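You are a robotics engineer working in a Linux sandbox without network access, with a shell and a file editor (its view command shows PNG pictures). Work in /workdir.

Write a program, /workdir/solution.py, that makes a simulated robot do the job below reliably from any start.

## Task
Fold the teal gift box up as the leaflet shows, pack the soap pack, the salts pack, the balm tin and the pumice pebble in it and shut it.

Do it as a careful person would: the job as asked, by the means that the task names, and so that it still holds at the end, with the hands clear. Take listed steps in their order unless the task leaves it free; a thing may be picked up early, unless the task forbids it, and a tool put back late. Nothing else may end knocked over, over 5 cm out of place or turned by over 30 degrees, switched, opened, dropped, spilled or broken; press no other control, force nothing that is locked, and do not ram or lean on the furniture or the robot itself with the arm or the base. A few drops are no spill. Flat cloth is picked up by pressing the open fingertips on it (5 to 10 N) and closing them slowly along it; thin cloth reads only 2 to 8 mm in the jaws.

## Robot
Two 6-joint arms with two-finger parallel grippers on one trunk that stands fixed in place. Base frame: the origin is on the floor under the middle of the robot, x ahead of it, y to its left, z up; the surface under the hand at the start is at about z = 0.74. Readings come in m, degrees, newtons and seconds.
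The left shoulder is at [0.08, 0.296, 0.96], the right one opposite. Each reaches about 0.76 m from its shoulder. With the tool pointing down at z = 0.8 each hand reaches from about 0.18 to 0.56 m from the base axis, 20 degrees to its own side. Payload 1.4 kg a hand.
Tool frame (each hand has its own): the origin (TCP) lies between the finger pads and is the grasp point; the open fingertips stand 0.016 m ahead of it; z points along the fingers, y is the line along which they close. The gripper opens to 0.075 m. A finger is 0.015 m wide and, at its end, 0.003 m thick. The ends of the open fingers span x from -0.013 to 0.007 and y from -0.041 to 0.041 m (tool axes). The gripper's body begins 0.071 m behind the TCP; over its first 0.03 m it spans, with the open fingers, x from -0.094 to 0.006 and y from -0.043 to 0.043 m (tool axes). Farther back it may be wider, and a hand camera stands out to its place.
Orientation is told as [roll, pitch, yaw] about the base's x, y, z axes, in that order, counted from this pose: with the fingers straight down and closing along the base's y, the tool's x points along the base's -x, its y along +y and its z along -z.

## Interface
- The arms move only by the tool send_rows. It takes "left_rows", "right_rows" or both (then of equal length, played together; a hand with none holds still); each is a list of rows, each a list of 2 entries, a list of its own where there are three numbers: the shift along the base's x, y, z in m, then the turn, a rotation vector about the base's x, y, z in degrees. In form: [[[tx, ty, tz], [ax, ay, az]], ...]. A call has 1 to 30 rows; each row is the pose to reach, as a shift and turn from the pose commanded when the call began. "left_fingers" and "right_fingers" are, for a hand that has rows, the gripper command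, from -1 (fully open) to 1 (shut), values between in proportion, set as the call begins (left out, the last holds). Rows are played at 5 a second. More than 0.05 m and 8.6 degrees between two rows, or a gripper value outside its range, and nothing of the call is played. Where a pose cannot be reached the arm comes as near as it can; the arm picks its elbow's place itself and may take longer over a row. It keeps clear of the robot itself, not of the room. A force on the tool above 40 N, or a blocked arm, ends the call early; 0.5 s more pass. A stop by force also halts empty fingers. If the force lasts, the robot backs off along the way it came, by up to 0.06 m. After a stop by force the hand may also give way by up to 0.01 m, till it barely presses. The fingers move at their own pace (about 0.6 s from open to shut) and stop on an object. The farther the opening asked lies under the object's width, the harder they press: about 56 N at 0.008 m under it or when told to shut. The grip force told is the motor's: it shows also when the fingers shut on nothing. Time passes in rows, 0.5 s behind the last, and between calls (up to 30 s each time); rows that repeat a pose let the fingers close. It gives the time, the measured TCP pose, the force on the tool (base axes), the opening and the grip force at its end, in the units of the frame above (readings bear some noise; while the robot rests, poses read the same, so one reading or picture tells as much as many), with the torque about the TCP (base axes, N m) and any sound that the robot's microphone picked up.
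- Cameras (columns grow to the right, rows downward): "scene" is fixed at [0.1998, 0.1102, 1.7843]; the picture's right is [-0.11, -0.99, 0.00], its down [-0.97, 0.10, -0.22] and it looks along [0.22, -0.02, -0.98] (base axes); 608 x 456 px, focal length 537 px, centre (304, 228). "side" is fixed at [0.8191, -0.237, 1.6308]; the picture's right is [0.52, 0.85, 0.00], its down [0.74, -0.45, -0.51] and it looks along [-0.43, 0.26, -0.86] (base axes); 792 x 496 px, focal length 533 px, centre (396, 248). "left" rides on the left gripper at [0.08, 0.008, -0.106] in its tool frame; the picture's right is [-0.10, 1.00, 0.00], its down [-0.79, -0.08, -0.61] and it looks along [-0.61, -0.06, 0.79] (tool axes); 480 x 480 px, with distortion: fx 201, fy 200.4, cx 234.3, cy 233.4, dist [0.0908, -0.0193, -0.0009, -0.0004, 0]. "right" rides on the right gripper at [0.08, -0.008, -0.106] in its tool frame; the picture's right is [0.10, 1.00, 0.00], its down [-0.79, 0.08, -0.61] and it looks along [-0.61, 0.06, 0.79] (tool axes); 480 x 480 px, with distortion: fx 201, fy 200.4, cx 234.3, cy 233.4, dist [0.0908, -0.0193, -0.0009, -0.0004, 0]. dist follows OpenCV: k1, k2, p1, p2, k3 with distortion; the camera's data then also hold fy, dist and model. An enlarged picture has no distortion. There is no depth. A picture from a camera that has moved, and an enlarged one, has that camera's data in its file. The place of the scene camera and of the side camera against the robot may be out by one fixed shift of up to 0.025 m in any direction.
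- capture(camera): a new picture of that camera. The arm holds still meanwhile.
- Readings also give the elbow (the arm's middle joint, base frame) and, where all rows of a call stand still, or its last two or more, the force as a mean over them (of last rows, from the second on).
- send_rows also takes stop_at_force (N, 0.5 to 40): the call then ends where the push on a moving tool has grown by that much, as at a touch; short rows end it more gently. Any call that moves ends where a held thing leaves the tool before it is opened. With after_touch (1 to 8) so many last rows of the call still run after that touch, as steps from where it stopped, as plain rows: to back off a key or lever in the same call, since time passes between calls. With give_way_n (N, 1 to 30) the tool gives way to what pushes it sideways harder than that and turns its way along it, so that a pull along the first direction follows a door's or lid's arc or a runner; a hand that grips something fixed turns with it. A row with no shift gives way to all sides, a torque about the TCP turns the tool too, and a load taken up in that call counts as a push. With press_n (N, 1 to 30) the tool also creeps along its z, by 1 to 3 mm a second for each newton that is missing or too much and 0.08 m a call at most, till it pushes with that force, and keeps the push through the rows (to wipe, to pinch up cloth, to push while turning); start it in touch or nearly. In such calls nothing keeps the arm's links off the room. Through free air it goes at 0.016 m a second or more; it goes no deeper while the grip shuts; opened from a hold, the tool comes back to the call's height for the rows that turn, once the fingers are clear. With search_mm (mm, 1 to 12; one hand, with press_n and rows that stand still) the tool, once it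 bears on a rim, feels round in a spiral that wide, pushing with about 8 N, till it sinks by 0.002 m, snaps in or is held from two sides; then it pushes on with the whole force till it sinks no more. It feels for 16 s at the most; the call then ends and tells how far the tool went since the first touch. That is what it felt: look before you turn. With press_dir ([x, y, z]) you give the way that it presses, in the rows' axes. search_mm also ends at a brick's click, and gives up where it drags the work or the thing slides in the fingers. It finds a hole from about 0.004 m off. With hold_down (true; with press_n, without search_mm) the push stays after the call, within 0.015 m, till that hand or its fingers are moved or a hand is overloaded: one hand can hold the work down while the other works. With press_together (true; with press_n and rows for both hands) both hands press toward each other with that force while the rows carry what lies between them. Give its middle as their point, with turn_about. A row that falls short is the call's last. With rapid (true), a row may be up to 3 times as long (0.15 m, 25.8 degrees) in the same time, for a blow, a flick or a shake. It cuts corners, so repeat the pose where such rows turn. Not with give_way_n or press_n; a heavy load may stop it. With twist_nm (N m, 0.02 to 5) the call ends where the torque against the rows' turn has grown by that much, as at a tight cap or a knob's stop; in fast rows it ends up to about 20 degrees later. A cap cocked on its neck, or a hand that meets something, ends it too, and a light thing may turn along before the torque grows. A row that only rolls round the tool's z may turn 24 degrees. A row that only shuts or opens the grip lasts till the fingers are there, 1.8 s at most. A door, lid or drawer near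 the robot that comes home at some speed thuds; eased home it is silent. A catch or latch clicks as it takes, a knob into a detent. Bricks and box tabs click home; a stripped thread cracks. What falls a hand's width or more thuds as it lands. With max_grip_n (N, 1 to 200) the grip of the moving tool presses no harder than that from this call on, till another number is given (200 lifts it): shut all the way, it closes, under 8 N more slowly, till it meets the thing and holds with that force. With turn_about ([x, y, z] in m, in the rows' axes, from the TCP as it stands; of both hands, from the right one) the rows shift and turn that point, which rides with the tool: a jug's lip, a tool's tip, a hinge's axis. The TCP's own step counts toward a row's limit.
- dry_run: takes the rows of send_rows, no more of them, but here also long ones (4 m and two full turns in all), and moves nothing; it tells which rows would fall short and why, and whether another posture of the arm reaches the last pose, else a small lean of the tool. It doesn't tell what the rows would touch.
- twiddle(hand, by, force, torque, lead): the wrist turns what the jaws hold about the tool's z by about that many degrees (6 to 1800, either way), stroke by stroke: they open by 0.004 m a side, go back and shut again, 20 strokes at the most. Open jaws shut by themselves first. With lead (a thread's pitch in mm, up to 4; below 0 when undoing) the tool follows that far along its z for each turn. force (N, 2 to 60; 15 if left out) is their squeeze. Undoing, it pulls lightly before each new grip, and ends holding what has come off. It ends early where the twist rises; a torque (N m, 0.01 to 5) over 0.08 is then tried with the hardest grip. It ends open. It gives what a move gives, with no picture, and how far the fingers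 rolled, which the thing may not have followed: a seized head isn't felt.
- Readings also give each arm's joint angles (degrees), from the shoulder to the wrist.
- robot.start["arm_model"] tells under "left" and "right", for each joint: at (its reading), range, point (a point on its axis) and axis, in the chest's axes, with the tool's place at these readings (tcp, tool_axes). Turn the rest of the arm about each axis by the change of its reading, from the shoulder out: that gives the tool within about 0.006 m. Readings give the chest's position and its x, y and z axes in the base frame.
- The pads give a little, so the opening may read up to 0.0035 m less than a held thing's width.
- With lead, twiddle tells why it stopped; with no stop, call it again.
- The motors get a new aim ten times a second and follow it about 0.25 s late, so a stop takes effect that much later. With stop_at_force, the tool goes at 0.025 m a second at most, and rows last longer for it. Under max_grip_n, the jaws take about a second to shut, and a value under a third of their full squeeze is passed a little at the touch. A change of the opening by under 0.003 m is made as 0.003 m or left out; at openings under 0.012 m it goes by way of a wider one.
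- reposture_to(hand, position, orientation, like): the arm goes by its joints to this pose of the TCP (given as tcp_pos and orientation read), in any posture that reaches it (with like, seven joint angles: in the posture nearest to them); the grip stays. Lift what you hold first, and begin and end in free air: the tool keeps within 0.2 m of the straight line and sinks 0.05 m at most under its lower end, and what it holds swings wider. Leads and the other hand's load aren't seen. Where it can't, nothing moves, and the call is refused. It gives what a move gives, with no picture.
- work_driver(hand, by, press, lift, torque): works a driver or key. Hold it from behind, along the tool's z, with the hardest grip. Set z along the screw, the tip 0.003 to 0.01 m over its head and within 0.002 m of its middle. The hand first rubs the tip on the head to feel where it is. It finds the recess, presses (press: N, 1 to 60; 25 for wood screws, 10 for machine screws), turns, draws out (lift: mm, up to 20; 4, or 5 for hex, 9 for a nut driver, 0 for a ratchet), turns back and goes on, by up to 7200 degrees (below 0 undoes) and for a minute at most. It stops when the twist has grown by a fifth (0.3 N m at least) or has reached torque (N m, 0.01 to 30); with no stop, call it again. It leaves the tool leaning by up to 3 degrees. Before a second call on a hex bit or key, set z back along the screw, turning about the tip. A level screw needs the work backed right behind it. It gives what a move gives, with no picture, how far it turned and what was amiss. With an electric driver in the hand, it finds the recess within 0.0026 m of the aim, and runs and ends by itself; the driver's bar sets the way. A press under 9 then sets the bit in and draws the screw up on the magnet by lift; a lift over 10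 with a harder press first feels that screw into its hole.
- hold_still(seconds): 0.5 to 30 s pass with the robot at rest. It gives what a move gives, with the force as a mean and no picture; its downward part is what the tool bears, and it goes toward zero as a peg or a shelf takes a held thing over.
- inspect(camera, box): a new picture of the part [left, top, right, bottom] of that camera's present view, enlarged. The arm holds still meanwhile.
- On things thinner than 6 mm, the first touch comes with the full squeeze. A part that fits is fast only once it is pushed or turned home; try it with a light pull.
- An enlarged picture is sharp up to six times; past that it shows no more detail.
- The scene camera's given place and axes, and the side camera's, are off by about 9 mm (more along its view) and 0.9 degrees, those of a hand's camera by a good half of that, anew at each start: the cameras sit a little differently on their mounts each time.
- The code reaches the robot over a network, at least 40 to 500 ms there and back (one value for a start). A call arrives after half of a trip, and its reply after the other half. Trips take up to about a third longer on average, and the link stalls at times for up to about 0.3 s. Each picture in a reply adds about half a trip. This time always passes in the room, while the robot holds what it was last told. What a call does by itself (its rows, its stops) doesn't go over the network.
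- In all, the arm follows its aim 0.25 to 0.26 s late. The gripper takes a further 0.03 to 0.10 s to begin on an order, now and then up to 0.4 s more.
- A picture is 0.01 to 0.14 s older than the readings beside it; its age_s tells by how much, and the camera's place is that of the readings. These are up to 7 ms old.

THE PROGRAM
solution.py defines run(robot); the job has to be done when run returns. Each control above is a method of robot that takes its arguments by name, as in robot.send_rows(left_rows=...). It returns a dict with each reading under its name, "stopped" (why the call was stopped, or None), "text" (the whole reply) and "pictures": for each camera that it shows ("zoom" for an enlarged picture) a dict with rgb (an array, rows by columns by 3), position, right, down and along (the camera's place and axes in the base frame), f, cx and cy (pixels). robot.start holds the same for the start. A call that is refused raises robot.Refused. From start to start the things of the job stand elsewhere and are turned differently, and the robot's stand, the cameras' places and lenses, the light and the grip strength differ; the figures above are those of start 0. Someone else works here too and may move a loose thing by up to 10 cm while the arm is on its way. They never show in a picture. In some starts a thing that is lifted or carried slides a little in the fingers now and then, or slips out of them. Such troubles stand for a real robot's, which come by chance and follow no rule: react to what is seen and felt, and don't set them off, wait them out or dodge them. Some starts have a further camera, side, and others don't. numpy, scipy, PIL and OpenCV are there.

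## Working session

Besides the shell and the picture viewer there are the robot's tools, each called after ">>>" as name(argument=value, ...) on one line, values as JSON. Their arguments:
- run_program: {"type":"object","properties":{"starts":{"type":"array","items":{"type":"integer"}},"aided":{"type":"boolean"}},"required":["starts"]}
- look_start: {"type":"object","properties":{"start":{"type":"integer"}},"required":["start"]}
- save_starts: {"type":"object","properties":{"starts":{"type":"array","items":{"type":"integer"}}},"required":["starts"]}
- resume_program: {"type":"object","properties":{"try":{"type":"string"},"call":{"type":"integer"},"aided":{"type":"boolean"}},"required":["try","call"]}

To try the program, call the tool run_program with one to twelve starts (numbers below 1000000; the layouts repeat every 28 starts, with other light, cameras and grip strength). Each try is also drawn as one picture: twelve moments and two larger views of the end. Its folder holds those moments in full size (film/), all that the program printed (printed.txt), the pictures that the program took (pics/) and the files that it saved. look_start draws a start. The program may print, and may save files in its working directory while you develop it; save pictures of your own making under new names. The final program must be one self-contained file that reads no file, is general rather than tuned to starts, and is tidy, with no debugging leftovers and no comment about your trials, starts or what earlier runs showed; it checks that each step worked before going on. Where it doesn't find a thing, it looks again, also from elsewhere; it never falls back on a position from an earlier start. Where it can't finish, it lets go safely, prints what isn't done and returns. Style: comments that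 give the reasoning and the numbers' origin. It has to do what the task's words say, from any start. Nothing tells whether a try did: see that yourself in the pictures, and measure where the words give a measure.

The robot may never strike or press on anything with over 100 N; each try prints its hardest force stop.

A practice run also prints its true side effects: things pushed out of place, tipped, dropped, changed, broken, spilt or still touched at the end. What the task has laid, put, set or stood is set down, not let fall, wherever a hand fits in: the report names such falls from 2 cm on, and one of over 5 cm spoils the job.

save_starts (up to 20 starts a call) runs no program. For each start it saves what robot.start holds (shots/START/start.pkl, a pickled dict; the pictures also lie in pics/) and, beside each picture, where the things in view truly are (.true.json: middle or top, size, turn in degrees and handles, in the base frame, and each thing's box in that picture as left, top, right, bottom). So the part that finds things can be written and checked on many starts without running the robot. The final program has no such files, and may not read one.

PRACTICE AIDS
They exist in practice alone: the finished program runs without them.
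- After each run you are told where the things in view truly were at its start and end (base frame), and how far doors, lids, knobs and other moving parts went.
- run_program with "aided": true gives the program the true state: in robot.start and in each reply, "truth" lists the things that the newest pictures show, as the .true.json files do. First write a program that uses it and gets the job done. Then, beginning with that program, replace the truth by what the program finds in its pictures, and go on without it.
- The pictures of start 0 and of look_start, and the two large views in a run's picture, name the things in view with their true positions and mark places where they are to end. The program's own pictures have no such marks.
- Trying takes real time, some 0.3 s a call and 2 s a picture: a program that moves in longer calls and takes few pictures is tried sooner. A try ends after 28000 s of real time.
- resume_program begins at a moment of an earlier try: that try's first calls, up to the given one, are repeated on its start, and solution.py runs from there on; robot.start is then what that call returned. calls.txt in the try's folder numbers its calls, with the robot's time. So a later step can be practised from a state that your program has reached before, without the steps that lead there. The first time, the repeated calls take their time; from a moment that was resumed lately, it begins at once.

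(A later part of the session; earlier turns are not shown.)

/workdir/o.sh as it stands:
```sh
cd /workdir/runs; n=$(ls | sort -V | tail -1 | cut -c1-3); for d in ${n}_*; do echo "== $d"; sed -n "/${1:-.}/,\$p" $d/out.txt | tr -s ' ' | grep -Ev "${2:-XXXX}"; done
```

```bash
cd /workdir && sed -n 105,306p src/p1.py; cat dev/dbg.py | cut -c1-220
```

```text
    balls[:, :3] = balls[:, :3] @ pose.R.T + pose.p
    return balls


class Arm:
    """Kinematics and state of one arm. Joints: swing, shoulder, elbow, wrist pitch, wrist lean, roll."""

    # Sizes and ranges from robot.start["arm_model"]. The elbow is kept from stretching fully, where the
    # robot's own solver could flip it.
    UPPER, FORE, LINK, CRANK = 264.0, 252.3, 74.0, 13.76
    WRIST = vec(-44, 0, -182.3)
    LOW, HIGH = vec(-145, -87, 20, -87, -80, -117), vec(145, 117, 174, 87, 80, 117)
    # The joints act as springs (N m per radian) and stick within a band of their aim (degrees).
    STIFFNESS = vec(80, 80, 80, 10, 10, 10)
    STICKING = vec(0.42, 1.5, 0.8, 1.0, 0.85, 0.8)
    DROOP = vec(0, 0.2, 0.1, 0, 0, 0)
    # The robot keeps these balls round palm and camera off its body; dry_run tells where it begins to refuse.
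    GUARD = np.array([[-41.0, 0, -75, 85], [85, 0, -127, 32]])

    def __init__(self, name, reply):
        self.name = name
        self.side = 1 if name == "left" else -1
        self.mount = vec(*reply["chest position"]) * 1000 + vec(60, 300 * self.side, 0)
        # True joint angles less the read ones, and what the arm's flexing adds; both kept up by the hand camera.
        self.offset, self.shift = np.zeros(6), np.zeros(3)
        self.pin = None  # the pose in which this arm holds the box down, if it does
        self.read(reply)
        self.restart()

    def read(self, reply):
        axes = Rotation.from_euler("xyz", reply[self.name + "_orientation"], degrees=True).as_matrix() @ DOWN
        self.joints = self.solve(Pose(vec(*reply[self.name + "_tcp_pos"]) * 1000 + self.shift + axes @ TIP, axes))
        self.width, self.squeeze = reply[self.name + "_gripper_width"] * 1000, reply[self.name + "_gripper_force"]

    def restart(self):
        """Take the measured pose as the commanded one, as the robot does with both arms after a stop."""
        self.command = self.aim = self.joints
        self.sense = np.zeros(6)
        self.load = np.zeros(6)
        self.doubt = 1.0

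    def trim(self):
        """At rest in free air, what the arm misses its aim by is an error in the reckoned command: all of it after
        a stop, and else in part, as the joints stick unevenly."""
        if self.slack(self.aim) > 3 and self.aim[2] > 35:  # not where the robot may have fallen short of the command
            miss, self.doubt = (self.joints - self.aim) * self.doubt, max(self.doubt / 2, 0.35)
            self.command, self.aim = self.command + miss, self.aim + miss

    @property
    def base(self):
        return self.mount + self.shift

    @property
    def pose(self):
        return self.chain(self.joints + self.offset)[0]

    @property
    def goal(self):
        return self.chain(self.aim + self.offset)[0]._replace(load=self.load)

    def chain(self, q):
        """The tool's pose, and each joint's axis with a point on it."""
        out, across = heading(q[0]), heading(q[0] + 90)
        points = [self.base, self.base + 20 * out]
        for length, pitch in ((self.UPPER, q[1]), (self.FORE, q[1] + q[2] - self.CRANK), (self.LINK, q[1:4].sum())):
            along = out * sin(pitch) + EZ * cos(pitch)
            points.append(points[-1] + length * along)
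        x = cross(across, along)
        z = along * cos(q[4]) + across * sin(q[4])
        axes = tool_axes(z, x * cos(q[5]) + cross(z, x) * sin(q[5]))
        pose = Pose(points[-1] - axes @ self.WRIST, axes)
        return pose, np.array([EZ, across, across, across, -x, z]), np.array(points + points[-1:])

    def solve(self, pose):
        """Joint angles for a pose; out of reach, the elbow's angle falls below its range."""
        wrist = pose.p + pose.R @ self.WRIST - self.base
        swing = atan2(wrist[1], wrist[0])
        out, z = heading(swing), pose.R[:, 2]
        pitch = atan2(z @ out, z[2]) % 360
        u = vec(wrist @ out - 20, wrist[2]) - self.LINK * vec(sin(pitch), cos(pitch))
        c = (u @ u - self.UPPER ** 2 - self.FORE ** 2) / (2 * self.UPPER * self.FORE)
        bend = np.degrees(np.arccos(np.clip(c, -1, cos(4))))
        shoulder = atan2(*u) - atan2(self.FORE * sin(bend), self.UPPER + self.FORE * cos(bend))
        x = out * cos(pitch) - EZ * sin(pitch)
        return vec(swing, shoulder, bend + self.CRANK, pitch - shoulder - bend - self.CRANK,
                   np.degrees(np.arcsin(z @ heading(swing + 90))), atan2(cross(x, pose.R[:, 0]) @ z, x @ pose.R[:, 0]))

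    def slack(self, q):
        return min((q - self.LOW).min(), (self.HIGH - q).min())

    def balls(self, q, width):
        """Upper arm (the first five), forearm, wrist and hand."""
        pose, axes, points = self.chain(q)
        fore, back = turn(axes[1] * self.CRANK) @ unit(points[3] - points[2]), axes[4]
        return np.vstack([ball_row(points[1], points[2], 42, 5), ball_row(points[3] - 245 * fore, points[3], 37, 7),
                          ball_row(points[3] + 30 * back, points[4] + 40 * back, 32, 3),
                          [[*(points[4] + 70 * back), 38]], hand_balls(pose, width)])

    def present_balls(self):
        return self.balls(self.joints + self.offset, self.width)

    def clearance(self, q, width, obstacles=None):
        """Room left to the crossbar that carries the arms, and to some balls."""
        balls, pose = self.balls(q, width), self.chain(q)[0]
        guarded = np.vstack([balls[5:], np.column_stack([self.GUARD[:, :3] @ pose.R.T + pose.p, self.GUARD[:, 3]])])
        outside = np.maximum(np.abs(guarded[:, :3] - self.shift - [0, 0, 855]) - [150, 420, 38], 0)
        room = (norm(outside) - guarded[:, 3]).min()
        return room if obstacles is None else min(room, gap(balls, obstacles) - 5)

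    def comfort(self, poses, width=OPEN, obstacles=None):
        """Degrees of joint travel or mm of room, whichever is less, to spare over some poses."""
        qs = [self.solve(pose) for pose in poses]
        spare = min(self.slack(q - self.offset) for q in qs)
        if spare < 0:
            return spare
        return min(spare, *(self.clearance(q - self.offset + self.wound(q, pose.load), width, obstacles) - 10
                            for q, pose in zip(qs, poses)))

    def wound(self, q, load):
        """How far the joints' springs must be wound up for the tool to exert a load."""
        pose, axes, points = self.chain(q)
        return np.degrees((cross(axes, pose.p - points) @ load[:3] / 1000 + axes @ load[3:]) / self.STIFFNESS)

    def order(self, q, load):
        """The joint command that brings the true joints to q and makes the tool exert the load there."""
        aim = q - self.offset
        self.sense = np.clip(self.sense + (aim - self.aim) / 0.2, -1, 1)  # friction turns over within 0.4 degrees
        self.aim, self.load = aim, load
        command = aim + self.STICKING * self.sense - self.DROOP + self.wound(q, load)
        return np.clip(command, self.LOW - [0, 0, 3, 0, 0, 0], self.HIGH)


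class Motion:
    """Turns waypoints into rows."""

    ROW_MM, ROW_DEGREES = 46.0, 8.2  # a little under the limits of send_rows
    ROW_NEWTONS = 10.0

    def __init__(self, robot):
        self.robot = robot
        self.left, self.right = self.arms = [Arm(name, robot.start) for name in ("left", "right")]
        self.told = ""

    def other(self, arm):
        return self.right if arm is self.left else self.left

    def rows_between(self, a, b):
        return max(norm(b.p - a.p) / self.ROW_MM, norm(turn_of(b.R @ a.R.T)) / self.ROW_DEGREES,
                   norm(b.load - a.load) / self.ROW_NEWTONS)

    def move(self, paths, **options):
        """Straight lines through each arm's waypoints, the arms in step. False if the call was cut short."""
        last = {arm: arm.goal for arm in paths}
        tracks = {arm: [] for arm in paths}
        for i in range(max(map(len, paths.values()))):
            goals = {arm: path[min(i, len(path) - 1)] for arm, path in paths.items()}
            count = int(max(self.rows_between(last[arm], b) / b.pace for arm, b in goals.items())) + 1
            for arm, b in goals.items():
                a = last[arm]
                swing = turn_of(b.R @ a.R.T)
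                for part in np.arange(1, count + 1) / count:
                    q = arm.solve(Pose(a.p + (b.p - a.p) * part, turn(swing * part) @ a.R))
                    tracks[arm].append((q, a.load + (b.load - a.load) * part))
            last = goals
        return self.play(tracks, **options)

    def play(self, tracks, width=None, squeeze=200, wait=0):
        """Run through lists of (true joint angles, load). The jaws start for the width as the call begins."""
        commands = {arm: [arm.command] for arm in tracks}
        for i in range(max(map(len, tracks.values())) + wait):
            orders = {arm: arm.order(*track[min(i, len(track) - 1)]) for arm, track in tracks.items()}
            count = 1 + int(max(self.rows_between(arm.chain(commands[arm][-1])[0], arm.chain(q)[0])
                                for arm, q in orders.items()))
            for arm, q in orders.items():
                commands[arm] += list(np.linspace(commands[arm][-1], q, count + 1)[1:])
        self.told = ""
        for first in range(1, max(map(len, commands.values())), 30):
            call = {}
            for arm, qs in commands.items():
                a = arm.chain(arm.command)[0]
                poses = [arm.chain(q)[0] for q in qs[first:first + 30]]
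                call[arm.name + "_rows"] = [[((b.p - a.p - (b.R - a.R) @ TIP) / 1000).tolist(),
                                             turn_of(b.R @ a.R.T).tolist()] for b in poses]
                if width is not None and first == 1:
                    call[arm.name + "_fingers"] = float(np.clip(1 - 2 * width / OPEN, -1, 1))
                    call["max_grip_n"] = squeeze
            reply = self.robot.send_rows(**call)
            self.told += reply["text"]
            cut = False
            for arm in self.arms:
                arm.read(reply)
                if arm in tracks:
                    arm.command = commands[arm][first:first + 30][-1]
                if reply["stopped"] or arm.name + " hand out of reach" in reply["text"]:
                    arm.restart()
                    cut = True
            if cut:
                return False
        track_log(tracks)  #D
        return True


VERBOSE=False
np.set_printoptions(precision=1,suppress=True,linewidth=200)
def truebox(r):
    T={t['name']:t for t in r.get('truth') or []}; b=T.get('teal gift box')
    an={k[14:].replace('left','far').replace('right','near').replace('lid wing','wing'):t['now'] for k,t in T.items() if 'now' in t}
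    return (vec(b['centre'][0]*1000,b['centre'][1]*1000,b['yaw']%360-180) if b else None),an
def overlay(v,box):
    im=v.rgb.astype('u1').copy(); im[v.free==0]=im[v.free==0]*[1,.8,.8]+[0,0,30]
    for p in v.edges(box)[2]: cv2.circle(im,tuple(p.round().astype(int).tolist()),1,(255,0,0),-1)
    return im[...,::-1]
import sys,builtins,pickle,base64,traceback,os
G={'out':None,'n':0,'last':None,'an':{},'tb':None,'T':{}}
def log(*a):
    if G['out'] is None: G['out']=open('out.txt','w')
    builtins.print(*a,file=G['out'],flush=True)
AB={n:''.join(w[0] for w in n.split()) for n in CREASES}; AB['far wing']='fW'; AB['near wing']='nW'
def angs(box=None):
    box=box or G['job'].box
    return ' '.join('%s%s/%.0f'%(AB[n],'%.0f'%G['an'][n] if n in G['an'] else '?',box[n]) for n in CREASES if (abs(G['an'].get(n,0))>2 or abs(box[n])>3) and G.setdefault('pr',{}).get(n)!=(k:=(round(G["an"].get(n,0)/(1 if
def note(s,on=True):
    if on and G['last']: log(G['n'],s,angs())
def tip(f,tag):
    a=f.arm; P=a.pose; b=f.box; y=P.R[:,1]@b.axes; y*=np.sign(y@f.out); I=b.from_base(P.p)-y*a.width/2-f.crease-[0,0,1.5]
    note('%s w%.0f g%.0f t%.0f I(%.0f %.0f)%s'%(tag,a.width,G['last'][a.name+'_gripper_force'],np.degrees(np.arcsin(y[2])),I@f.out,I[2],' B%s'%berr() if tag=='free' else ''))
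def where(a,tag):
    b=G['job'].box; note('%s %s p%s e%s w%.1f g%.0f F%s B%s'%(tag,a.name[0],b.from_base(a.pose.p).round().astype(int),((a.pose.p-a.goal.p)@b.axes).round().astype(int),a.width,G['last'][a.name+'_gripper_force'],(vec(*G['l
def keep(vs,job): cv2.imwrite('v%03d.jpg'%G['n'],np.hstack([cv2.resize(o:=overlay(v,job.box),(o.shape[1]*480//o.shape[0],480),interpolation=cv2.INTER_AREA) for v in vs]))
def berr(): return None if G['tb'] is None else (G['tb']-G['job'].box.numbers[:3]).round().astype(int)
def seen(f): note('things '+' '.join('%s%s'%(n[:2],(np.r_[t.place[:2]-vec(*G['T'][n]['centre'][:2])*1000,(t.yaw-G['T'][n]['yaw']+90)%180-90] if n in G['T'] else np.r_[t.place[:2],t.yaw]).round().astype(int)) for n,t in f
def snap(p=(0,0,25),size=400,cam=None):
    cams=G['cams']; cam=cam or ('side' if 'side' in cams else 'scene'); c=cams[cam]; d=G['job'].box.to_base(vec(*p))/1000-c['position']; z=d@c['along']
    u=d@c['right']/z*c['f']+c['cx']; v=d@c['down']/z*c['f']+c['cy']; k=size/2000/z*c['f']
    try: cv2.imwrite('s%03d.jpg'%G['n'],G['spy'].inspect(camera=cam,box=[int(b) for b in (max(0,u-k),max(0,v-k*.7),min(2*c['cx'],u+k),min(2*c['cy'],v+k*.7))])['pictures']['zoom']['rgb'][...,::-1])
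    except Exception as e: log('snap',e)
def track_log(tracks):
    with open('track.txt','a') as f:
        for a in tracks: builtins.print([x.name for x in traceback.extract_stack() if x.name not in('go','move','play','track_log')][-1],G['n'],a.side,abs(a.load).sum(),*np.r_[a.aim,a.command-a.aim,a.joints-a.aim,a.sense
class Spy:
    def __init__(s,r): s._r=r; s.start=r.start; s.Refused=r.Refused
    def __getattr__(s,k):
        if k.startswith('_'): raise AttributeError(k)
        def g(**kw):
            G['n']+=1; r=getattr(s._r,k)(**kw)
            if r.get('truth'):
                tb,an=truebox(r); G['an']=an; G['tb']=tb; G['T'].update({t['name']:t for t in r['truth']})
            if k=='send_rows':
                G['last']=r
                for l in r['text'].split('\n'):
                    if not l.startswith(('left_','right_','chest','clock','truth','stops so')) and 'joints allow' not in l: log('  >>',G['n'],l.replace('(the readings are from after the stop)','').replace('; the commande
            return r
        return g
def mark(name):
    j=G['job']; S=j.sight
    d=dict(n=G['n'],cams=G['cams'],state=S.state,cov=S.cov,mounts=S.mounts,tm=S.told_mounts,bent=S.bent,arms=[{k:v for k,v in a.__dict__.items() if k not in('offset','shift','pin')} for a in j.arms],job={k:v for k,v in j
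    d['job']['things']={n:tuple(t) for n,t in j.things.items()}
    pickle.dump(d,open(f'mark_{name}.pkl','wb')); log('MARK',name,G['n'],'T%.0f'%G['last']['clock'])
def restore(d,spy):
    spy.start=dict(d['last'],pictures={k:dict(c,rgb=np.zeros(c['shape'],'u1')) for k,c in d['cams'].items()}); j=G['job']=Job(spy); S=j.sight
    S.state[:]=d['state']; S.cov=d['cov']; S.mounts=d['mounts']; S.told_mounts=d.get('tm'); S.bent=d.get('bent',set()); j.__dict__.update(d['job']); G.update(n=d['n'],cams=d['cams'],last=d['last'])
    j.things={n:Sighting(*t) for n,t in j.things.items()}
    for a,x in zip(j.arms,d['arms']): a.__dict__.update(x)
    return j
def run(robot):
    spy=G['spy']=Spy(robot)
    if 'STATE' in globals(): j=restore(pickle.loads(base64.b64decode(STATE)),spy)
    else:
        j=G['job']=Job(spy); G['last']=robot.start; G['cams']={n:dict({k:v for k,v in c.items() if k!='rgb'},shape=c['rgb'].shape) for n,c in robot.start['pictures'].items()}
    try: main(j)
    except Exception: log(traceback.format_exc()[-500:] if sys.exc_info()[0]!=GiveUp else 'GIVEUP %s'%sys.exc_info()[1])
```

```bash
cd /workdir && sed -n 1,400p src/p2.py
```

```text
# --------------------------------------------------------------------------------------------- the blank

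class Panel:
    """A stiff piece of the blank: its outline when flat, and the crease by which it hangs on its parent."""

    def __init__(self, parent, crease, out, outline):
        self.parent = parent
        self.crease, self.out = vec(*crease, CARD / 2), vec(*out, 0)
        self.axis = cross(self.out, EZ)  # folding up turns about this
        corners = np.array([vec(*corner, CARD / 2) for corner in outline])
        if cross(corners, np.roll(corners, -1, 0))[:, 2].sum() < 0:
            corners = corners[::-1]
        sides = np.roll(corners, -1, 0) - corners
        self.corners, self.normals = corners, unit(cross(sides, EZ))
        self.length = ((corners - self.crease) @ self.out).max()
        # Points every 7 mm along the outline, with the way out of the panel at each.
        counts = (norm(sides) / 7).astype(int) + 1
        self.ring = np.vstack([a + d * (np.arange(n)[:, None] / n) for a, d, n in zip(corners, sides, counts)])
        self.edge = (self.ring + np.roll(self.ring, -1, 0)) / 2
        self.edge_out = np.repeat(self.normals, counts, 0)

    def covers(self, points, margin=0.0):
        return (points @ self.normals.T - (self.corners * self.normals).sum(1)).max(-1) < margin


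def make_panels():
    """The blank's pattern, measured in enlarged pictures. Parents come before their children."""
    def strip(y0, x0, y1, x1):
        return [(-x0, y0), (x0, y0), (x1, y1), (-x1, y1)]

    panels = {"floor": Panel(None, (0, 0), (0, 1), strip(-91.5, 101.5, 91.5, 101.5))}
    for name, parent, y0, x0, y1, x1 in (("front wall", "floor", 91.5, 103.5, 139.5, 103.5),
                                         ("wall top", "front wall", 139.5, 99, 146.5, 99),
                                         ("inner wall", "wall top", 146.5, 99, 191, 96),
                                         ("back wall", "floor", -91.5, 102, -139.5, 102),
                                         ("lid", "back wall", -139.5, 97, -312.6, 97),
                                         ("lid flap", "lid", -312.6, 91.3, -352.4, 79.6)):
        panels[name] = Panel(parent, (0, y0), (0, np.sign(y0)), strip(y0, x0, y1, x1))
    for end, s in (("far", 1), ("near", -1)):
        for name, parent, crease, out, outline in (
                ("side", "floor", (101.5, 0), (s, 0), [(101.5, -88.2), (149.5, -88.2), (149.5, 88.2), (101.5, 88.2)]),
                ("front ear", end + " side", (126, 88.2), (0, 1),
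                 [(105, 88.2), (148, 88.2), (148, 128), (137.5, 146.8), (105, 146.8)]),
                ("back ear", end + " side", (126, -88.2), (0, -1),
                 [(105, -88.2), (148, -88.2), (148, -124), (137.5, -142.7), (105, -142.7)]),
                ("wing", "lid", (97, -240), (s, 0),
                 [(97, -145.5), (108, -149), (124, -167), (136.3, -190), (136.3, -291), (97, -305.5)])):
            panels[f"{end} {name}"] = Panel(parent, (s * crease[0], crease[1]), out, [(s * x, y) for x, y in outline])
    for name, panel in panels.items():
        # Only cut edges show well: leave out the creases, and the stretches where the tabs stand out.
        keep = np.ones(len(panel.edge), bool)
        for other_name, other in panels.items():
            if other.parent == name or panel.parent == other_name:
                keep &= ~other.covers(panel.edge + panel.edge_out)
        keep &= (panel.edge[:, 1] < 190) | (np.abs(np.abs(panel.edge[:, 0]) - 56) > 19)
        panel.edge, panel.edge_out = panel.edge[keep], panel.edge_out[keep]
    return panels


PANELS = make_panels()
CREASES = list(PANELS)[1:]


def lineage(name):
    """The creases that move a panel."""
    return [] if name == "floor" else [name] + lineage(PANELS[name].parent)


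class Box:
    """The box's place (x, y, yaw) and crease angles, as a view on a vector of numbers."""

    SIZE = 3 + len(CREASES)

    def __init__(self, numbers):
        self.numbers = numbers

    def __getitem__(self, crease):
        return self.numbers[3 + CREASES.index(crease)]

    def __setitem__(self, crease, angle):
        self.numbers[3 + CREASES.index(crease)] = angle

    @property
    def origin(self):
        return vec(*self.numbers[:2], TABLE)

    @property
    def axes(self):
        return turn(EZ * self.numbers[2])

    def to_base(self, points):
        return points @ self.axes.T + self.origin

    def from_base(self, points):
        return (points - self.origin) @ self.axes

    def pose(self, p, axes, force=np.zeros(3), at=None, torque=np.zeros(3), pace=0.7):
        """A waypoint given in the box frame; the force acts at the point `at`, else between the fingertips."""
        torque = torque if at is None else torque + cross(at - p, force) / 1000
        return Pose(self.to_base(p), self.axes @ axes, np.r_[self.axes @ force, self.axes @ torque], pace)

    def copy(self, shape=(), place=None):
        """This box with some creases at other angles, or at another place."""
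        box = Box(np.r_[self.numbers[:3] if place is None else place, self.numbers[3:]])
        for name in shape:
            box[name] = shape[name]
        return box

    def pressed(self, place=None):
        """This box as it is under a hand that works on the lid: with the lid down on the table."""
        return self.copy({"back wall": 0, "lid": 0}, place)

    def on(self, name, p, axes):
        """A pose that rides on a panel, given in the flat pattern."""
        fold, shift = self.frames()[name]
        return Pose(fold @ p + shift, fold @ axes)

    def frames(self):
        """For each panel, the turn and shift that take its flat pattern into the base frame."""
        frames = {"floor": (self.axes, self.origin)}
        for name in CREASES:
            panel = PANELS[name]
            axes, shift = frames[panel.parent]
            fold = turn(panel.axis * self[name])
            frames[name] = axes @ fold, shift + axes @ (panel.crease - fold @ panel.crease)
        return frames

    def outlines(self, names=PANELS):
        frames = self.frames()
        return np.vstack([PANELS[name].ring[::2] @ frames[name][0].T + frames[name][1] for name in names])

    def balls(self, names=PANELS):
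        """The outlines of some panels where they stand above the table."""
        points = self.outlines(names)
        points = np.vstack([points[points[:, 2] > TABLE + 8], [0, 0, 0]])  # never empty
        return np.column_stack([points, np.full(len(points), CARD)])

    def edges(self, eye, names=PANELS):
        """Points where a face that is seen from the eye ends in a cut edge: places, directions, ways out, panels."""
        frames = self.frames()
        parts = []
        for name in names:
            panel, (axes, shift) = PANELS[name], frames[name]
            points, out = panel.edge @ axes.T + shift, panel.edge_out @ axes.T
            points = points + np.sign((eye - points) @ axes[:, 2:]) * axes[:, 2] * CARD / 2
            parts.append((points, cross(out, axes[:, 2]), out, np.full(len(points), name, object)))
        points, along, out, owner = map(np.concatenate, zip(*parts))
        seen = np.ones(len(points), bool)
        for name, (axes, shift) in frames.items():
            a, b = (points - shift) @ axes, (eye - shift) @ axes
            part = (CARD / 2 - a[:, 2]) / (b[2] - a[:, 2] + 1e-9)
            hidden = (part > 0) & (part < 1) & PANELS[name].covers(a + (b - a) * part[:, None], 1.0)
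            seen &= ~hidden | (owner == name)
        return points[seen], along[seen], out[seen], owner[seen]


# ------------------------------------------------------------------------------------------------- sight

def sample(image, pixels):
    flat = pixels.reshape(-1, pixels.shape[-2], 2).astype(np.float32)
    values = cv2.remap(image, flat, None, cv2.INTER_LINEAR, borderMode=cv2.BORDER_REPLICATE)
    return values.reshape(pixels.shape[:-1] + image.shape[2:])


class View:
    """A picture with its camera's lens and pose."""

    def __init__(self, camera, picture):
        self.camera = camera
        self.rgb = picture["rgb"].astype(np.float32)
        self.focal = vec(picture["f"], picture.get("fy") or picture["f"])
        self.centre = vec(picture["cx"], picture["cy"]) - 0.5
        self.dist = np.zeros(5) if picture.get("dist") is None else picture["dist"]
        self.eye = self.told_eye = vec(*picture["position"]) * 1000
        self.axes = self.told_axes = turn(turn_of(np.column_stack([picture[k] for k in ("right", "down", "along")])))
        red, green, blue = np.moveaxis(self.rgb, -1, 0)
        self.teal = cv2.GaussianBlur((green + blue) / 2 - red, (0, 0), 0.7)
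        # Whatever the shade: +1 on the card, -1 on the wooden table, about 0 on black, grey and white.
        self.vote = np.clip(self.teal / (self.rgb.mean(-1) + 25) * 4, -1, 1)
        self.free = np.ones(self.teal.shape, np.uint8)  # pixels that no arm hides

    def project(self, points):
        local = (points - self.eye) @ self.axes
        xy = local[..., :2] / np.maximum(local[..., 2:], 1.0)
        x, y = xy[..., :1], xy[..., 1:]
        k1, k2, p1, p2 = self.dist[:4]
        r2 = np.minimum(x * x + y * y, 3.5)  # the lens model holds only a little beyond the picture's corners
        skew = np.clip(2 * (p1 * y + p2 * x), -0.1, 0.1)
        return (xy * (1 + k1 * r2 + k2 * r2 * r2 + skew) + r2 * vec(p2, p1)) * self.focal + self.centre

    def hide(self, balls):
        """Mark what lies behind some balls, with a margin for the roughness of that model."""
        self.free[:] = 1
        rays = unit(balls[:, :3] - self.eye)
        u = unit(cross(rays, self.axes[:, 1]))
        angles = np.arange(0, 360, 30)[:, None, None]
        rings = balls[:, :3] + (balls[:, 3:] * 1.2 + 3) * (u * cos(angles) + cross(rays, u) * sin(angles))
        ahead = ((rings - self.eye) @ self.axes[:, 2]).min(0) > 5
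        for ring in np.moveaxis(self.project(rings[:, ahead]), 1, 0):
            cv2.fillConvexPoly(self.free, ring.astype(np.int32), 0)

    def shows(self, pixels):
        inside = ((pixels > 5) & (pixels < vec(*self.free.shape[::-1]) - 6)).all(-1)
        return inside & (sample(self.free, pixels) > 0)

    def silhouette(self, box):
        mask = np.zeros(self.free.shape, np.uint8)
        for name, (axes, shift) in box.frames().items():
            pixels = self.project(PANELS[name].ring @ axes.T + shift)
            cv2.fillPoly(mask, [np.clip(pixels * 8, -1e5, 1e5).astype(np.int32)], 1, shift=3)
        return mask

    def edges(self, box, names=PANELS):
        """The cut edges in this picture: points, panels, pixels and the unit step across the edge."""
        points, along, out, owner = box.edges(self.eye, names)
        pixels = self.project(points)
        across = unit((self.project(points + along) - pixels)[:, ::-1] * [1, -1])
        across *= np.sign(((self.project(points + out) - pixels) * across).sum(1))[:, None]
        shown = self.shows(pixels) if len(points) else np.zeros(0, bool)
        return points[shown], owner[shown], pixels[shown], across[shown]

    def drops(self, pixels, across, reach, wide=False):
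        """How far along each step the teal ends, and how clearly (0 to 1). Wide: it must not begin again."""
        steps = np.arange(-reach - 4, reach + 4.1, 0.5)
        line = pixels[:, None] + across[:, None] * steps[:, None]
        teal, vote = sample(self.teal, line), sample(self.vote, line)
        fall = teal[:, 5:-9] - teal[:, 9:-5]
        before, here, after = fall[:, :-2], fall[:, 1:-1], fall[:, 2:]
        good = (here >= before) & (here > after) & (vote[:, 3:-13] > 0.6) & self.shows(line)[:, 8:-8]
        if wide:
            good &= vote[:, 16:] < 0.4
        clear = np.where(good, here / np.maximum(teal[:, 3:-13], 25), 0)
        rows = np.arange(len(pixels))
        best = rows, (np.minimum(clear, 0.6) * (1 - 0.5 * np.abs(steps[8:-8]) / reach)).argmax(1)
        peak = 0.25 * (before - after)[best] / np.minimum((before - 2 * here + after)[best], -1e-6)
        return steps[8:-8][best[1]] + np.clip(peak, -0.5, 0.5), np.clip(clear[best] / 0.5, 0, 1)


class Sight:
    """Keeps one estimate of the box, of the arms' joint offsets and of the cameras' errors (a Kalman filter).

    The blank lies on a table of known height and its pattern is known, so each picture of it also calibrates
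    the camera that took it, and with a hand camera the place of the fingertips against the card.
    """

    # After the box's numbers: for each camera its arm's six joint offsets, if it has one, its shift and its turn.
    PARTS = {"left": slice(17, 29), "right": slice(29, 41), "scene": slice(41, 47)}
    APEX = vec(5.0, 39.8, 0.0)  # the fingertip's corner that stands out in the hand camera's picture

    def __init__(self, robot, arms):
        self.robot, self.arms = robot, {arm.name: arm for arm in arms}
        self.state = np.zeros(47)
        self.box = Box(self.state[:Box.SIZE])
        for arm in arms:
            arm.offset, arm.shift, _ = np.split(self.state[self.PARTS[arm.name]], [6, 9])
        hand = [1.0, 1.5, 1.5, 2.5, 2.5, 2.5, 4, 4, 4, 0.4, 0.4, 0.4]
        self.postures = {arm.name: arm.joints for arm in arms}  # at each arm's last picture
        self.cov = np.diag(vec(50, 50, 20, *[0.1] * len(CREASES), *hand, *hand, 12, 12, 15, 0.6, 0.6, 0.6) ** 2)
        self.bent = set()  # creases that have been worked on, and may creep or sag
        self.mounts = {}
        for arm in arms:
            view, pose = View(arm.name, robot.start["pictures"][arm.name]), arm.pose
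            self.mounts[arm.name] = (view.eye - pose.p) @ pose.R, pose.R.T @ view.axes
        self.told_mounts = dict(self.mounts)
        self.scene = View("scene", robot.start["pictures"]["scene"])

    def take(self, camera, around=None):
        """A new picture; of the scene camera, enlarged to the given points if there are any."""
        if around is None:
            view = View(camera, self.robot.capture(camera=camera)["pictures"][camera])
        else:
            self.place(self.scene)
            pixels, size = self.scene.project(around), self.scene.free.shape[::-1]
            corners = np.r_[np.clip(pixels.min(0) - 20, 0, vec(*size) - 40), np.clip(pixels.max(0) + 20, 40, size)]
            view = View(camera, self.robot.inspect(camera=camera, box=corners.astype(int).tolist())["pictures"]["zoom"])
        if camera in self.arms:  # the arm may have settled further since its last readings
            arm, (eye, axes) = self.arms[camera], self.told_mounts[camera]
            arm.joints = arm.solve(Pose(view.eye - view.axes @ axes.T @ eye + arm.shift, view.axes @ axes.T))
        self.place(view)
        view.hide(np.vstack([arm.present_balls() for arm in self.arms.values()]))
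        return view

    def place(self, view):
        """Put a view's camera where the estimate has it. Gives the (axis, point) of each number that turns it."""
        error = self.state[self.PARTS[view.camera]]
        shifts = [(axis, None) for axis in np.eye(3)]
        if view.camera == "scene":
            view.eye, view.axes = view.told_eye + error[:3], turn(error[3:]) @ view.told_axes
            return shifts + [(axis, view.eye) for axis in np.eye(3)]
        arm, (eye, axes) = self.arms[view.camera], self.mounts[view.camera]
        pose, joint_axes, joint_points = arm.chain(arm.joints + arm.offset)
        tool = pose.R @ turn(error[9:])
        view.eye, view.axes = pose.p + tool @ eye, tool @ axes
        return list(zip(joint_axes, joint_points)) + shifts + [(axis, pose.p) for axis in pose.R.T]

    def find_mount(self, view):
        """Find a hand camera's place on its hand from the two open fingertips, dark against table or card."""
        view.eye, view.axes = told, axes = self.told_mounts[view.camera]
        green = cv2.GaussianBlur(view.rgb[..., 1], (0, 0), 0.8)
        apexes = np.array([self.APEX, self.APEX * [1, -1, 1]])
        pixels = view.project(apexes)
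        down = unit((pixels[0] - pixels[1])[::-1] * [-1, 1])
        # The tip's outline in pixels from its apex, outward and downward, traced in the pictures.
        outline = np.array([(-5.0, 12), (-4.5, 8.5), (-3.7, 5), (-2.5, 1.8), (-1, 0.2), (1, 0.2), (2.7, 2), (4.7, 5),
                            (7, 8.5), (9.5, 12)])
        normals = unit(np.gradient(outline, axis=0)[:, ::-1] * [1, -1])
        shifts = np.stack(np.meshgrid(*[np.arange(-28, 28.1, 0.33)] * 2), -1).reshape(-1, 1, 2)
        found = []
        for pixel, opposite in (pixels, pixels[::-1]):
            frame = np.array([unit(pixel - opposite), down])
            outside, inside = (sample(green, pixel + shifts + (outline + side * normals) @ frame) for side in (1, -1))
            contrast = np.sqrt(np.maximum(outside - inside, 0)).mean(1) ** 2
            if contrast.max() < 20:
                return False
            found.append(pixel + shifts[contrast.argmax(), 0])

        def miss(eye):
            view.eye = eye
            return np.r_[(view.project(apexes) - found).ravel(), (eye - told) * 0.02]

        fit = least_squares(miss, told)
        if np.abs(fit.fun[:4]).max() > 2.5:
            return False
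        self.mounts[view.camera] = fit.x, axes
        return True

    def loosen(self, shift, creases=(), by=0.0):
        """Allow for the box having slid by about so many mm, and for some creases having turned."""
        spread = np.zeros(len(self.state))
        spread[:3] = shift, shift, shift / 3
        for name in creases:
            spread[3 + CREASES.index(name)] = by
        self.cov += np.diag(spread ** 2)

    def slopes(self, view, points, owner, pixels, across):
        """How many pixels each edge point moves across its edge for one unit of each number of the estimate."""
        pull = np.stack([((view.project(points + step) - pixels) * across).sum(1) for step in np.eye(3)], 1)

        def slope(axis, point):
            return pull @ axis if point is None else np.radians((pull * cross(axis, points - point)).sum(1))

        slopes = np.zeros((len(points), len(self.state)))
        slopes[:, :3] = np.column_stack([slope(EX, None), slope(EY, None), slope(EZ, self.box.origin)])
        frames = self.box.frames()
        for i, name in enumerate(CREASES):
            panel, (axes, shift) = PANELS[name], frames[name]
            carried = np.isin(owner, [other for other in PANELS if name in lineage(other)])
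            slopes[:, 3 + i] = carried * slope(axes @ panel.axis, axes @ panel.crease + shift)
        slopes[:, self.PARTS[view.camera]] = -np.column_stack([slope(*screw) for screw in self.place(view)])
        return slopes, norm(pull)

    def measure(self, view, reach, names):
        """For the model's edge points in a picture: miss in pixels, clearness, slopes and pixels per mm."""
        self.place(view)
        points, owner, pixels, across = view.edges(self.box, names)
        wide = reach > 6  # from far off, only the outer silhouette can be told from its neighbours
        if wide and len(points):
            outer = sample(view.silhouette(self.box), pixels + 6 * across) == 0
            points, owner, pixels, across = points[outer], owner[outer], pixels[outer], across[outer]
        if len(points) < 8:
            return np.zeros(0), np.zeros(0), np.zeros((0, len(self.state))), np.zeros(0)
        return *view.drops(pixels, across, reach, wide), *self.slopes(view, points, owner, pixels, across)

    def fit(self, views, prior, reaches, names=PANELS):
        """Draw the model's edges onto the pictures'. Gives the new covariance and the part of them that match."""
        known = np.linalg.inv(self.cov)
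        for reach in reaches:
            miss, clear, slopes, scale = map(np.concatenate, zip(*[self.measure(view, reach, names) for view in views]))
            # Neighbouring points err alike, so each counts as no better than 1 pixel and 1 mm.
            weight = (clear > 0.3) * clear / (1 + scale ** 2 + (reach / 6) ** 2)
            step = np.zeros(len(self.state))
            for tolerance in (reach, reach / 2, reach / 4, reach / 4):
                trust = weight / (1 + ((miss - slopes @ step) / tolerance) ** 2) ** 2
                cov = np.linalg.inv(known + slopes.T @ (slopes * trust[:, None]))
                step = cov @ (slopes.T @ (trust * miss) + known @ (prior - self.state))
            self.state += step
        for view in views:
            self.place(view)
        return cov, ((clear > 0.3) & (np.abs(miss - slopes @ step) < 1 + scale)).sum() / (len(miss) + 10)

    def agreement(self, view, box, names):
        """How well some panels lie on the picture's cut edges, and the whole silhouette on its teal."""
        points, _, pixels, across = view.edges(box, names)
        score = 0.0
        if len(points):
            miss, clear = view.drops(pixels, across, 3)
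            score = (clear * (1 - (miss / 4) ** 2) - 0.35).sum()
        pixels_per_mm = view.focal[0] / norm(view.eye - box.to_base(PANELS[names[0]].crease))
        mask = view.silhouette(box) & view.free
        return score + cv2.mean(view.vote - 0.3, mask)[0] * cv2.countNonZero(mask) / (80 * pixels_per_mm ** 2)

    def update(self, views, slid=0.3, moved=()):
        """Take in pictures of one moment. `moved` holds, for each part that was worked on, the shapes to try.

        False, and nothing changed, if the model doesn't fit.
        """
        saved = self.state.copy(), self.cov.copy()
        worked = [name for shapes in moved for name in shapes[0]]
        self.bent.update(worked, [name for name in CREASES if "ear" in name and PANELS[name].parent in worked])
        self.loosen(slid, self.bent, 2)
```

```bash
cd /workdir && sed -n 400,505p src/p2.py; sed -n 519,582p src/p3.py; cat dev/rep.py
```

```text
        self.loosen(slid, self.bent, 2)
        self.loosen(0, worked, 8)
        for view in views:
            if view.camera in self.arms:  # an arm's errors change with its posture
                joints, errors = self.arms[view.camera].joints, np.arange(9) + self.PARTS[view.camera].start
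                change = 0.2 + min(np.abs(joints - self.postures[view.camera]).max() / 40, 1)
                self.cov[errors, errors] += change * vec(*[0.25] * 6, 1.5, 1.5, 1.5) ** 2
                self.postures[view.camera] = joints
        prior = self.state.copy()
        still = [name for name in PANELS if not set(lineage(name)) & set(worked)]
        self.fit(views, prior, (40, 28, 18, 10, 5), still)
        for shapes in moved:
            names = [name for name in PANELS if set(lineage(name)) & set(shapes[0])]

            def score(shape):
                for name, angle in shape.items():
                    self.box[name] = Box(prior)[name] = angle
                return sum(self.agreement(view, self.box, names) for view in views)

            score(max(shapes, key=score))
        self.cov, matched = self.fit(views, prior, (5, 4, 3))
        self.matched = matched  #D
        if matched < 0.45:
            self.state[:], self.cov = saved
            for view in views:
                self.place(view)
        return matched >= 0.45

    def search(self, view, yaws):
        """Find the box anywhere in a whole scene picture, by sliding its silhouette over the teal."""
        votes = cv2.copyMakeBorder((view.vote - 0.3) * view.free, *[100] * 4, cv2.BORDER_CONSTANT)
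        for trials in (yaws, np.arange(-6, 7, 2)):
            results = []
            for yaw in self.state[2] + trials:
                box = Box(np.r_[self.state[:2], yaw, self.state[3:Box.SIZE]])
                mask = view.silhouette(box)
                u, v, width, height = cv2.boundingRect(mask)
                match = cv2.matchTemplate(votes, mask[v:v + height, u:u + width].astype(np.float32), cv2.TM_CCORR)
                _, score, _, corner = cv2.minMaxLoc(match)
                results.append((score, yaw, *(view.project(box.origin) + corner - (u + 100, v + 100))))
            _, yaw, *pixel = max(results)
            place = least_squares(lambda xy: view.project(vec(*xy, TABLE)) - pixel, self.state[:2]).x
            self.state[:3] = *place, (yaw + 180) % 360 - 180

    def table_edge(self, view):
        """The x of the table's near edge, which runs along y: where wood begins. None if it doesn't show."""
        xs, ys = np.arange(150.0, 380), np.arange(-450.0, 450, 4)
        pixels = view.project(np.stack(np.broadcast_arrays(xs, ys[:, None], TABLE), -1))
        bare = view.shows(pixels) & (sample(cv2.dilate(view.silhouette(self.box), np.ones((9, 9))), pixels) == 0)
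        wood = -sample(view.teal, pixels)
        bare = bare[:, 6:] & bare[:, :-6]
        rise = ((wood[:, 6:] - wood[:, :-6]) * bare).sum(0) / (bare.sum(0) + 10)
        return xs[3 + rise.argmax()] if rise.max() > 6 else None



# The things to pack: length and width as they lie.
THINGS = {"soap pack": (75, 50), "pumice pebble": (74, 44), "salts pack": (70, 46), "balm tin": (52, 52)}
THING_HEIGHT = 22.0
Sighting = namedtuple("Sighting", "misfit place yaw")


def find_things(view, middle, reach, step, boxed=False):
    """The things that show within (x, y) reach of a point: patches of their size that are neither wood nor card.

    The picture is first redrawn on a grid with this step, at the height of the things' tops.
    """
    def distance(mask):
        return cv2.distanceTransform(mask.astype(np.uint8), cv2.DIST_L2, 5) * step

    level = TABLE + CARD * boxed
    xs, ys = (np.arange(c - r, c + r, step) for c, r in zip(middle, reach))
    pixels = view.project(np.stack(np.broadcast_arrays(xs, ys[:, None], level + THING_HEIGHT - 2), -1))
    shown, vote = view.shows(pixels), sample(view.vote, pixels)
    rgb = cv2.GaussianBlur(sample(view.rgb, pixels), (0, 0), 1.5 / step)
    # Colours are taken against those of the wood nearby, which cancels the camera's cast.
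    usual = np.median(view.rgb[view.vote <= max(-0.35, np.percentile(view.vote, 3))], 0)
    wood = np.where((shown & (vote < -0.3))[..., None], rgb, usual)
    wood = cv2.medianBlur(wood.astype(np.uint8), int(130 / step) | 1) + 10.0
    red, green, blue = np.moveaxis(np.log((rgb + 10) / wood), -1, 0)
    strength = np.clip(np.log(wood[..., 0] / wood[..., 2]), 0.2, 0.4)
    red, blue = (red - green) / strength, (blue - green) / strength
    card = distance(distance(vote > 0.8) < 3) < 6
    strange = (blue + np.abs(red) > 0.36) & ~card | ~shown  # shadows are less blue than wood, and don't count
    core = 15.0  # patches are thinned by this much, which parts those that touch
    count, labels = cv2.connectedComponents((distance(strange) > core).astype(np.uint8))
    found = {}
    for label in range(1, count):
        away = distance(labels != label) - core
        patch, around = (away < 4) & strange, (away > 8) & (away < 18)
        points = np.argwhere(patch)[:, ::-1] * step + (xs[0], ys[0])
        axes = np.linalg.eigh(np.cov(points.T))[1][:, ::-1]
        size = np.ptp(points @ axes, axis=0) + step
        if size[0] < 64:  # glare can take the tin's red away, so it is told by its size
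            name = "balm tin"
        elif ((red + blue > 0.65) & (blue > red))[patch].mean() > 0.2:
            name = "salts pack"
        else:  # the soap is evenly lighter than the wood, the pebble speckled
            name = "soap pack" if np.percentile(green[patch], 35) > 0.02 else "pumice pebble"
        excess = size - THINGS[name]  # a thing's sides add to its patch
        clear = shown[patch].mean() > 0.97 and (card if boxed else ~strange & (vote < -0.2))[around].mean() > 0.45
        sighting = Sighting(np.abs(excess - 3).max(), vec(*points.mean(0), level), atan2(axes[1, 0], axes[0, 0]))
        if clear and -11 < excess.min() and excess.max() < 26 and sighting.misfit <= found.get(name, sighting).misfit:
            found[name] = sighting
    return found

            pose = box.pose(vec(*spot, CARD + 1), axes)
            room = min(self.room(arm, pressing(pose, 12), 0, obstacles, others), 25)
            if room > 0:
                room = min(room, arm.comfort([raised(pose, 60)]))
            plans.append((room - 0.05 * abs(lean), vec(*spot, CARD + 1), axes))
        return max(plans, key=lambda plan: plan[0])

    def hold(self, arm, work, spots, rocks=(0,), press=12):
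        """Pin the box to the table with a hand's closed fingertips."""
        room, spot, axes = self.plan_hold(arm, self.box, work, spots, rocks)
        note("hold %s %s z%s x%s %.0f" % (arm.name, spot[:2], axes[:, 2], axes[:, 0], room), room < 5 or VERBOSE)  #D
        self.pin(arm, lambda: self.box.pose(spot, axes), press)

    def ear_pose(self, box, name, angle, facing, lean, upright=True):
        """An ear between the pads, from above, with its side so far short of upright that it clears the floor."""
        panel = PANELS[name]
        up = PANELS[panel.parent].out
        held = box.copy({panel.parent: 88 if "far" in name else 85, name: angle})
        grip = panel.crease + up * 6 + panel.out * (37 + 7 * facing)  # the pads must not reach over the hinge
        pose = held.on(name, grip, turn(EZ * lean) @ tool_axes(-up, panel.out * facing))
        return pose if upright else pose._replace(p=box.on(name, grip, DOWN).p)

    def plan_ear(self, name, box, most):
        """The arm and grip with which the wrist can roll an ear farthest."""
        plans, obstacles = [], self.obstacles(box, [name]) - [0, 0, 0, 8]  # the fingers may brush the side
        nearer = self.left if "front" in name else self.right
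        for arm, facing, lean in itertools.product(self.arms, (1, -1), (0, 15, -15, 30, -30)):
            def free(angle, above=0):
                pose = self.ear_pose(box, name, angle, facing, lean, not above)
                return self.room(arm, raised(pose, above), CARD, obstacles) > 1 and arm.solve(pose)[2] > 38

            top = max(itertools.takewhile(free, np.linspace(box[name], most, 16) if free(box[name], 35) else []), default=0)
            plans.append((top + 3 * (arm is nearer) - abs(lean) / 3, (top, arm, facing, lean)))
        return max(plans, key=lambda plan: plan[0])

    def turn_ear(self, name, most):
        """Fold an ear in and over to the given angle, from which it springs back to a little over half of it."""
        reached, side = 0, PANELS[name].parent
        for _ in range(5):
            top, arm, *grip = self.suit(lambda box: self.plan_ear(name, box, most), min(reached + 90, most - 9), name)
            helper, first = self.motion.other(arm), self.box[name]
            note("ear %s %s %s top %.0f" % (name, arm.name, grip, top))  #D
            G["top"] = top  #D

            def poses(*ends):
                return [self.ear_pose(self.box, name, angle, *grip) for angle in np.linspace(*ends, 2 + int(np.ptp(ends) / 11))]

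            def over(height, pace=0.7):
                return raised(self.ear_pose(self.box, name, self.box[name], *grip, False), height, pace)

            stiff = first < 15  # till its crease has given, the ear would turn the whole box along
            if stiff:
                spots = itertools.product((-60, 0, 60), (115, 170) if helper is self.left else (-220, -275))
                self.hold(helper, poses(first, 40)[::2], spots)
            else:
                self.park(helper)
            self.approach(arm, lambda: over(35), 44)
            self.go(arm, over(25), over(0, 0.25))
            gripped = self.clamp(arm, poses(self.box[name], top)[0])
            where(arm, "grip")  #D
            if stiff and gripped:
                first = 40
                self.go(arm, *poses(self.box[name], first))
                self.park(helper)
class F:
    def __init__(s,p): s.p='/workdir/src/%s.py'%p; s.s=open(s.p).read()
    def __call__(s,a,b):
        assert s.s.count(a)==1,(s.s.count(a),a)
        s.s=s.s.replace(a,b); open(s.p,'w').write(s.s)
    def between(s,a,b,new):
        i=s.s.index(a); k=s.s.index(b,i) if b else len(s.s); s.s=s.s[:i]+new+s.s[k:]; open(s.p,'w').write(s.s)
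```

```bash
cd /workdir && ./o.sh "." "holder" | cut -c1-200 | head -48; ls runs/068_start0 | tr '\n' ' '
```

```text
== 068_start0
250 flap inner wall left c[ 0. 146.5] f[-1. -0.] lean 0 0..60 iw?/27 lf?/51 fs?/88 ffe?/87 fbe?/93 ns?/86 nfe?/92 nbe?/91
255 up w14 g1 t1 I(-2 15) wt2/0 iw21/27 fs87/88 ffe86/87 fbe94/93 ns84/86 nfe86/91 nbe92/91
256 NO grasp w4 g40 t0 I(-5 34) wt10/0 iw40/27
260 free B[ 5 -3 0] wt5/0 iw25/30
260 flap inner wall left c[ 0. 146.5] f[-1. -0.] lean 0 0..60 
 >> 265 row 6 (left): lost
265 up w14 g0 t1 I(1 30) iw25/32
266 weak 50 l p[ -2 145 23] e[-2 -2 -1] w0.0 g20 F[-12 -2 2] B[ -6 -25 -1] 
267 weak 200 l p[ -2 145 23] e[-2 -2 -1] w0.0 g20 F[-12 -1 0] B[ -6 -25 -1] 
268 weak 45 l p[ -2 145 23] e[-2 -2 -1] w0.0 g20 F[-11 -1 1] B[ -6 -25 -1] 
269 weak 200 l p[ -2 145 23] e[-2 -2 -1] w0.0 g19 F[-9 -1 1] B[ -6 -25 -1] 
269 NO grasp w0 g19 t-0 I(-2 20) 
273 free B[ 5 -3 0] wt3/0 iw21/24 ns84/85
273 flap inner wall left c[ 0. 146.5] f[-1. -0.] lean 0 0..60 
277 down w71 g0 t-1 I(-21 -0) 
278 pinch -1.5 slid 3 w56 g4 t-2 I(-17 -1) iw22/24
279 rock w26 g2 t51 I(-8 12) wt13/0 iw79/24 fs85/88 ffe119/86
286 up w14 g1 t-1 I(-2 6) wt8/0 iw62/45 fs91/91 ffe86/86 nfe86/89 nbe92/92
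287 grasp w2 g56 t-1 I(-6 16) fw4/0 wt12/0 iw72/45
289 over w3 g56 t56 I(-25 21) fw25/0 iw108/45 fs92/91 ffe123/86
294 free B[ 5 -3 -1] fw12/0 wt5/0 iw63/83 fs91/91 ffe87/87 nfe86/88
299 flap inner wall left c[-30. 146.5] f[-1. -0.] lean 0 0..40 
304 up w14 g1 t-0 I(-6 5) fw4/0 wt6/0 iw68/77
305 grasp w2 g56 t-0 I(-3 15) fw12/0 wt7/0 iw71/77
306 front up l p[-32 110 56] e[-2 -1 -9] w1.9 g56 F[-11 5 -3] B[ 4 -2 0] fw67/0 wt6/0 iw51/77 nfe86/87
311 rest l p[-58 150 83] e[-3 1 -2] w74.9 g0 F[ 6 6 -3] B[ 4 -2 0] fw33/35 wt5/0 iw62/66 fs90/91
312 A l p[-59 61 60] e[-4 -3 0] w74.9 g0 F[ 4 11 -2] B[ 4 -4 1] fw90/35 wt4/0 iw63/66 ffe90/87 nfe90/87
314 B2 l p[-59 72 49] e[-4 -7 6] w30.2 g1 F[-3 3 6] B[ 1 -8 2] wt8/0 iw76/66
315 C l p[-58 65 26] e[ -3 -10 4] w31.0 g6 F[-2 2 16] B[ 1 -8 2] wt19/0 iw119/66
317 D l p[-56 80 12] e[-1 -3 -3] w8.4 g42 F[ 0 -3 9] B[ 1 -8 2] wt57/0 iw122/66 ns88/85
321 touch r p[33 69 28] e[7 2 9] w26.9 g0 F[ -9 -17 3] B[ 4 -7 3] wt60/0 iw120/66
322 stop r p[35 67 14] e[ 9 -1 2] w26.4 g0 F[ 4 2 12] B[ 5 -6 3] wt59/0
323 wall l p[-56 82 12] e[ 0 2 -1] w8.4 g43 F[-1 -1 14] B[ 5 -6 3] 
325 open l p[-57 83 9] e[-1 1 -2] w39.6 g0 F[ 2 -1 3] B[ 5 -5 3] wt58/0 iw119/66
327 over l p[-53 81 72] e[2 1 0] w0.0 g38 F[1 1 3] B[ 5 -5 3] 
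329 press 15 89.0 88.2 l p[-54 81 50] e[ 1 2 -1] w0.0 g38 F[ 3 1 16] B[ 5 -5 3] wt66/0 iw112/66
 >> 330 heard: click, click
330 press 22 89.0 88.8 l p[-55 80 48] e[ 0 1 -3] w0.0 g38 F[ 0 1 20] B[ 5 -5 3] wt81/0 iw98/66 ns89/85
331 press 27 89.0 88.8 l p[-57 80 46] e[-2 1 -5] w0.0 g38 F[-2 1 25] B[ 5 -5 3] wt82/0
332 press 32 89.0 89.0 l p[-59 80 41] e[ -4 1 -10] w0.0 g38 F[-1 1 29] B[ 5 -5 3] wt85/0 iw95/66
333 press 37 89.1 89.2 l p[-60 79 39] e[ -5 0 -12] w0.0 g38 F[ 2 1 31] B[ 5 -5 3] wt89/0 iw91/66
337 press 8 89.1 89.2 l p[-54 81 49] e[ 1 1 -2] w0.0 g38 F[ 0 2 10] B[ 6 -3 3] 
338 press 22 89.2 89.2 l p[-55 81 47] e[ 0 2 -4] w0.0 g38 F[ 0 1 22] B[ 6 -3 3] 
339 press 37 89.2 89.2 l p[-60 80 39] e[ -5 1 -12] w0.0 g37 F[ 1 1 33] B[ 6 -3 3] wt90/0 iw90/66
345 r5 l p[-342 290 202] e[2 2 2] w0.0 g38 F[3 2 2] B[ 6 -4 3] lf50/51 fs?/91 ffe?/87 fbe?/93 nbe?/91
MARK g 346 T827
calls.txt film film.png mark_g.pkl out.txt pics printed.txt s322.jpg s333.jpg s345.jpg solution.py track.txt v253.jpg v260.jpg v263.jpg v273.jpg v276.jpg v284.jpg v294.jpg v298.jpg v302.jpg v311.jpg 
```

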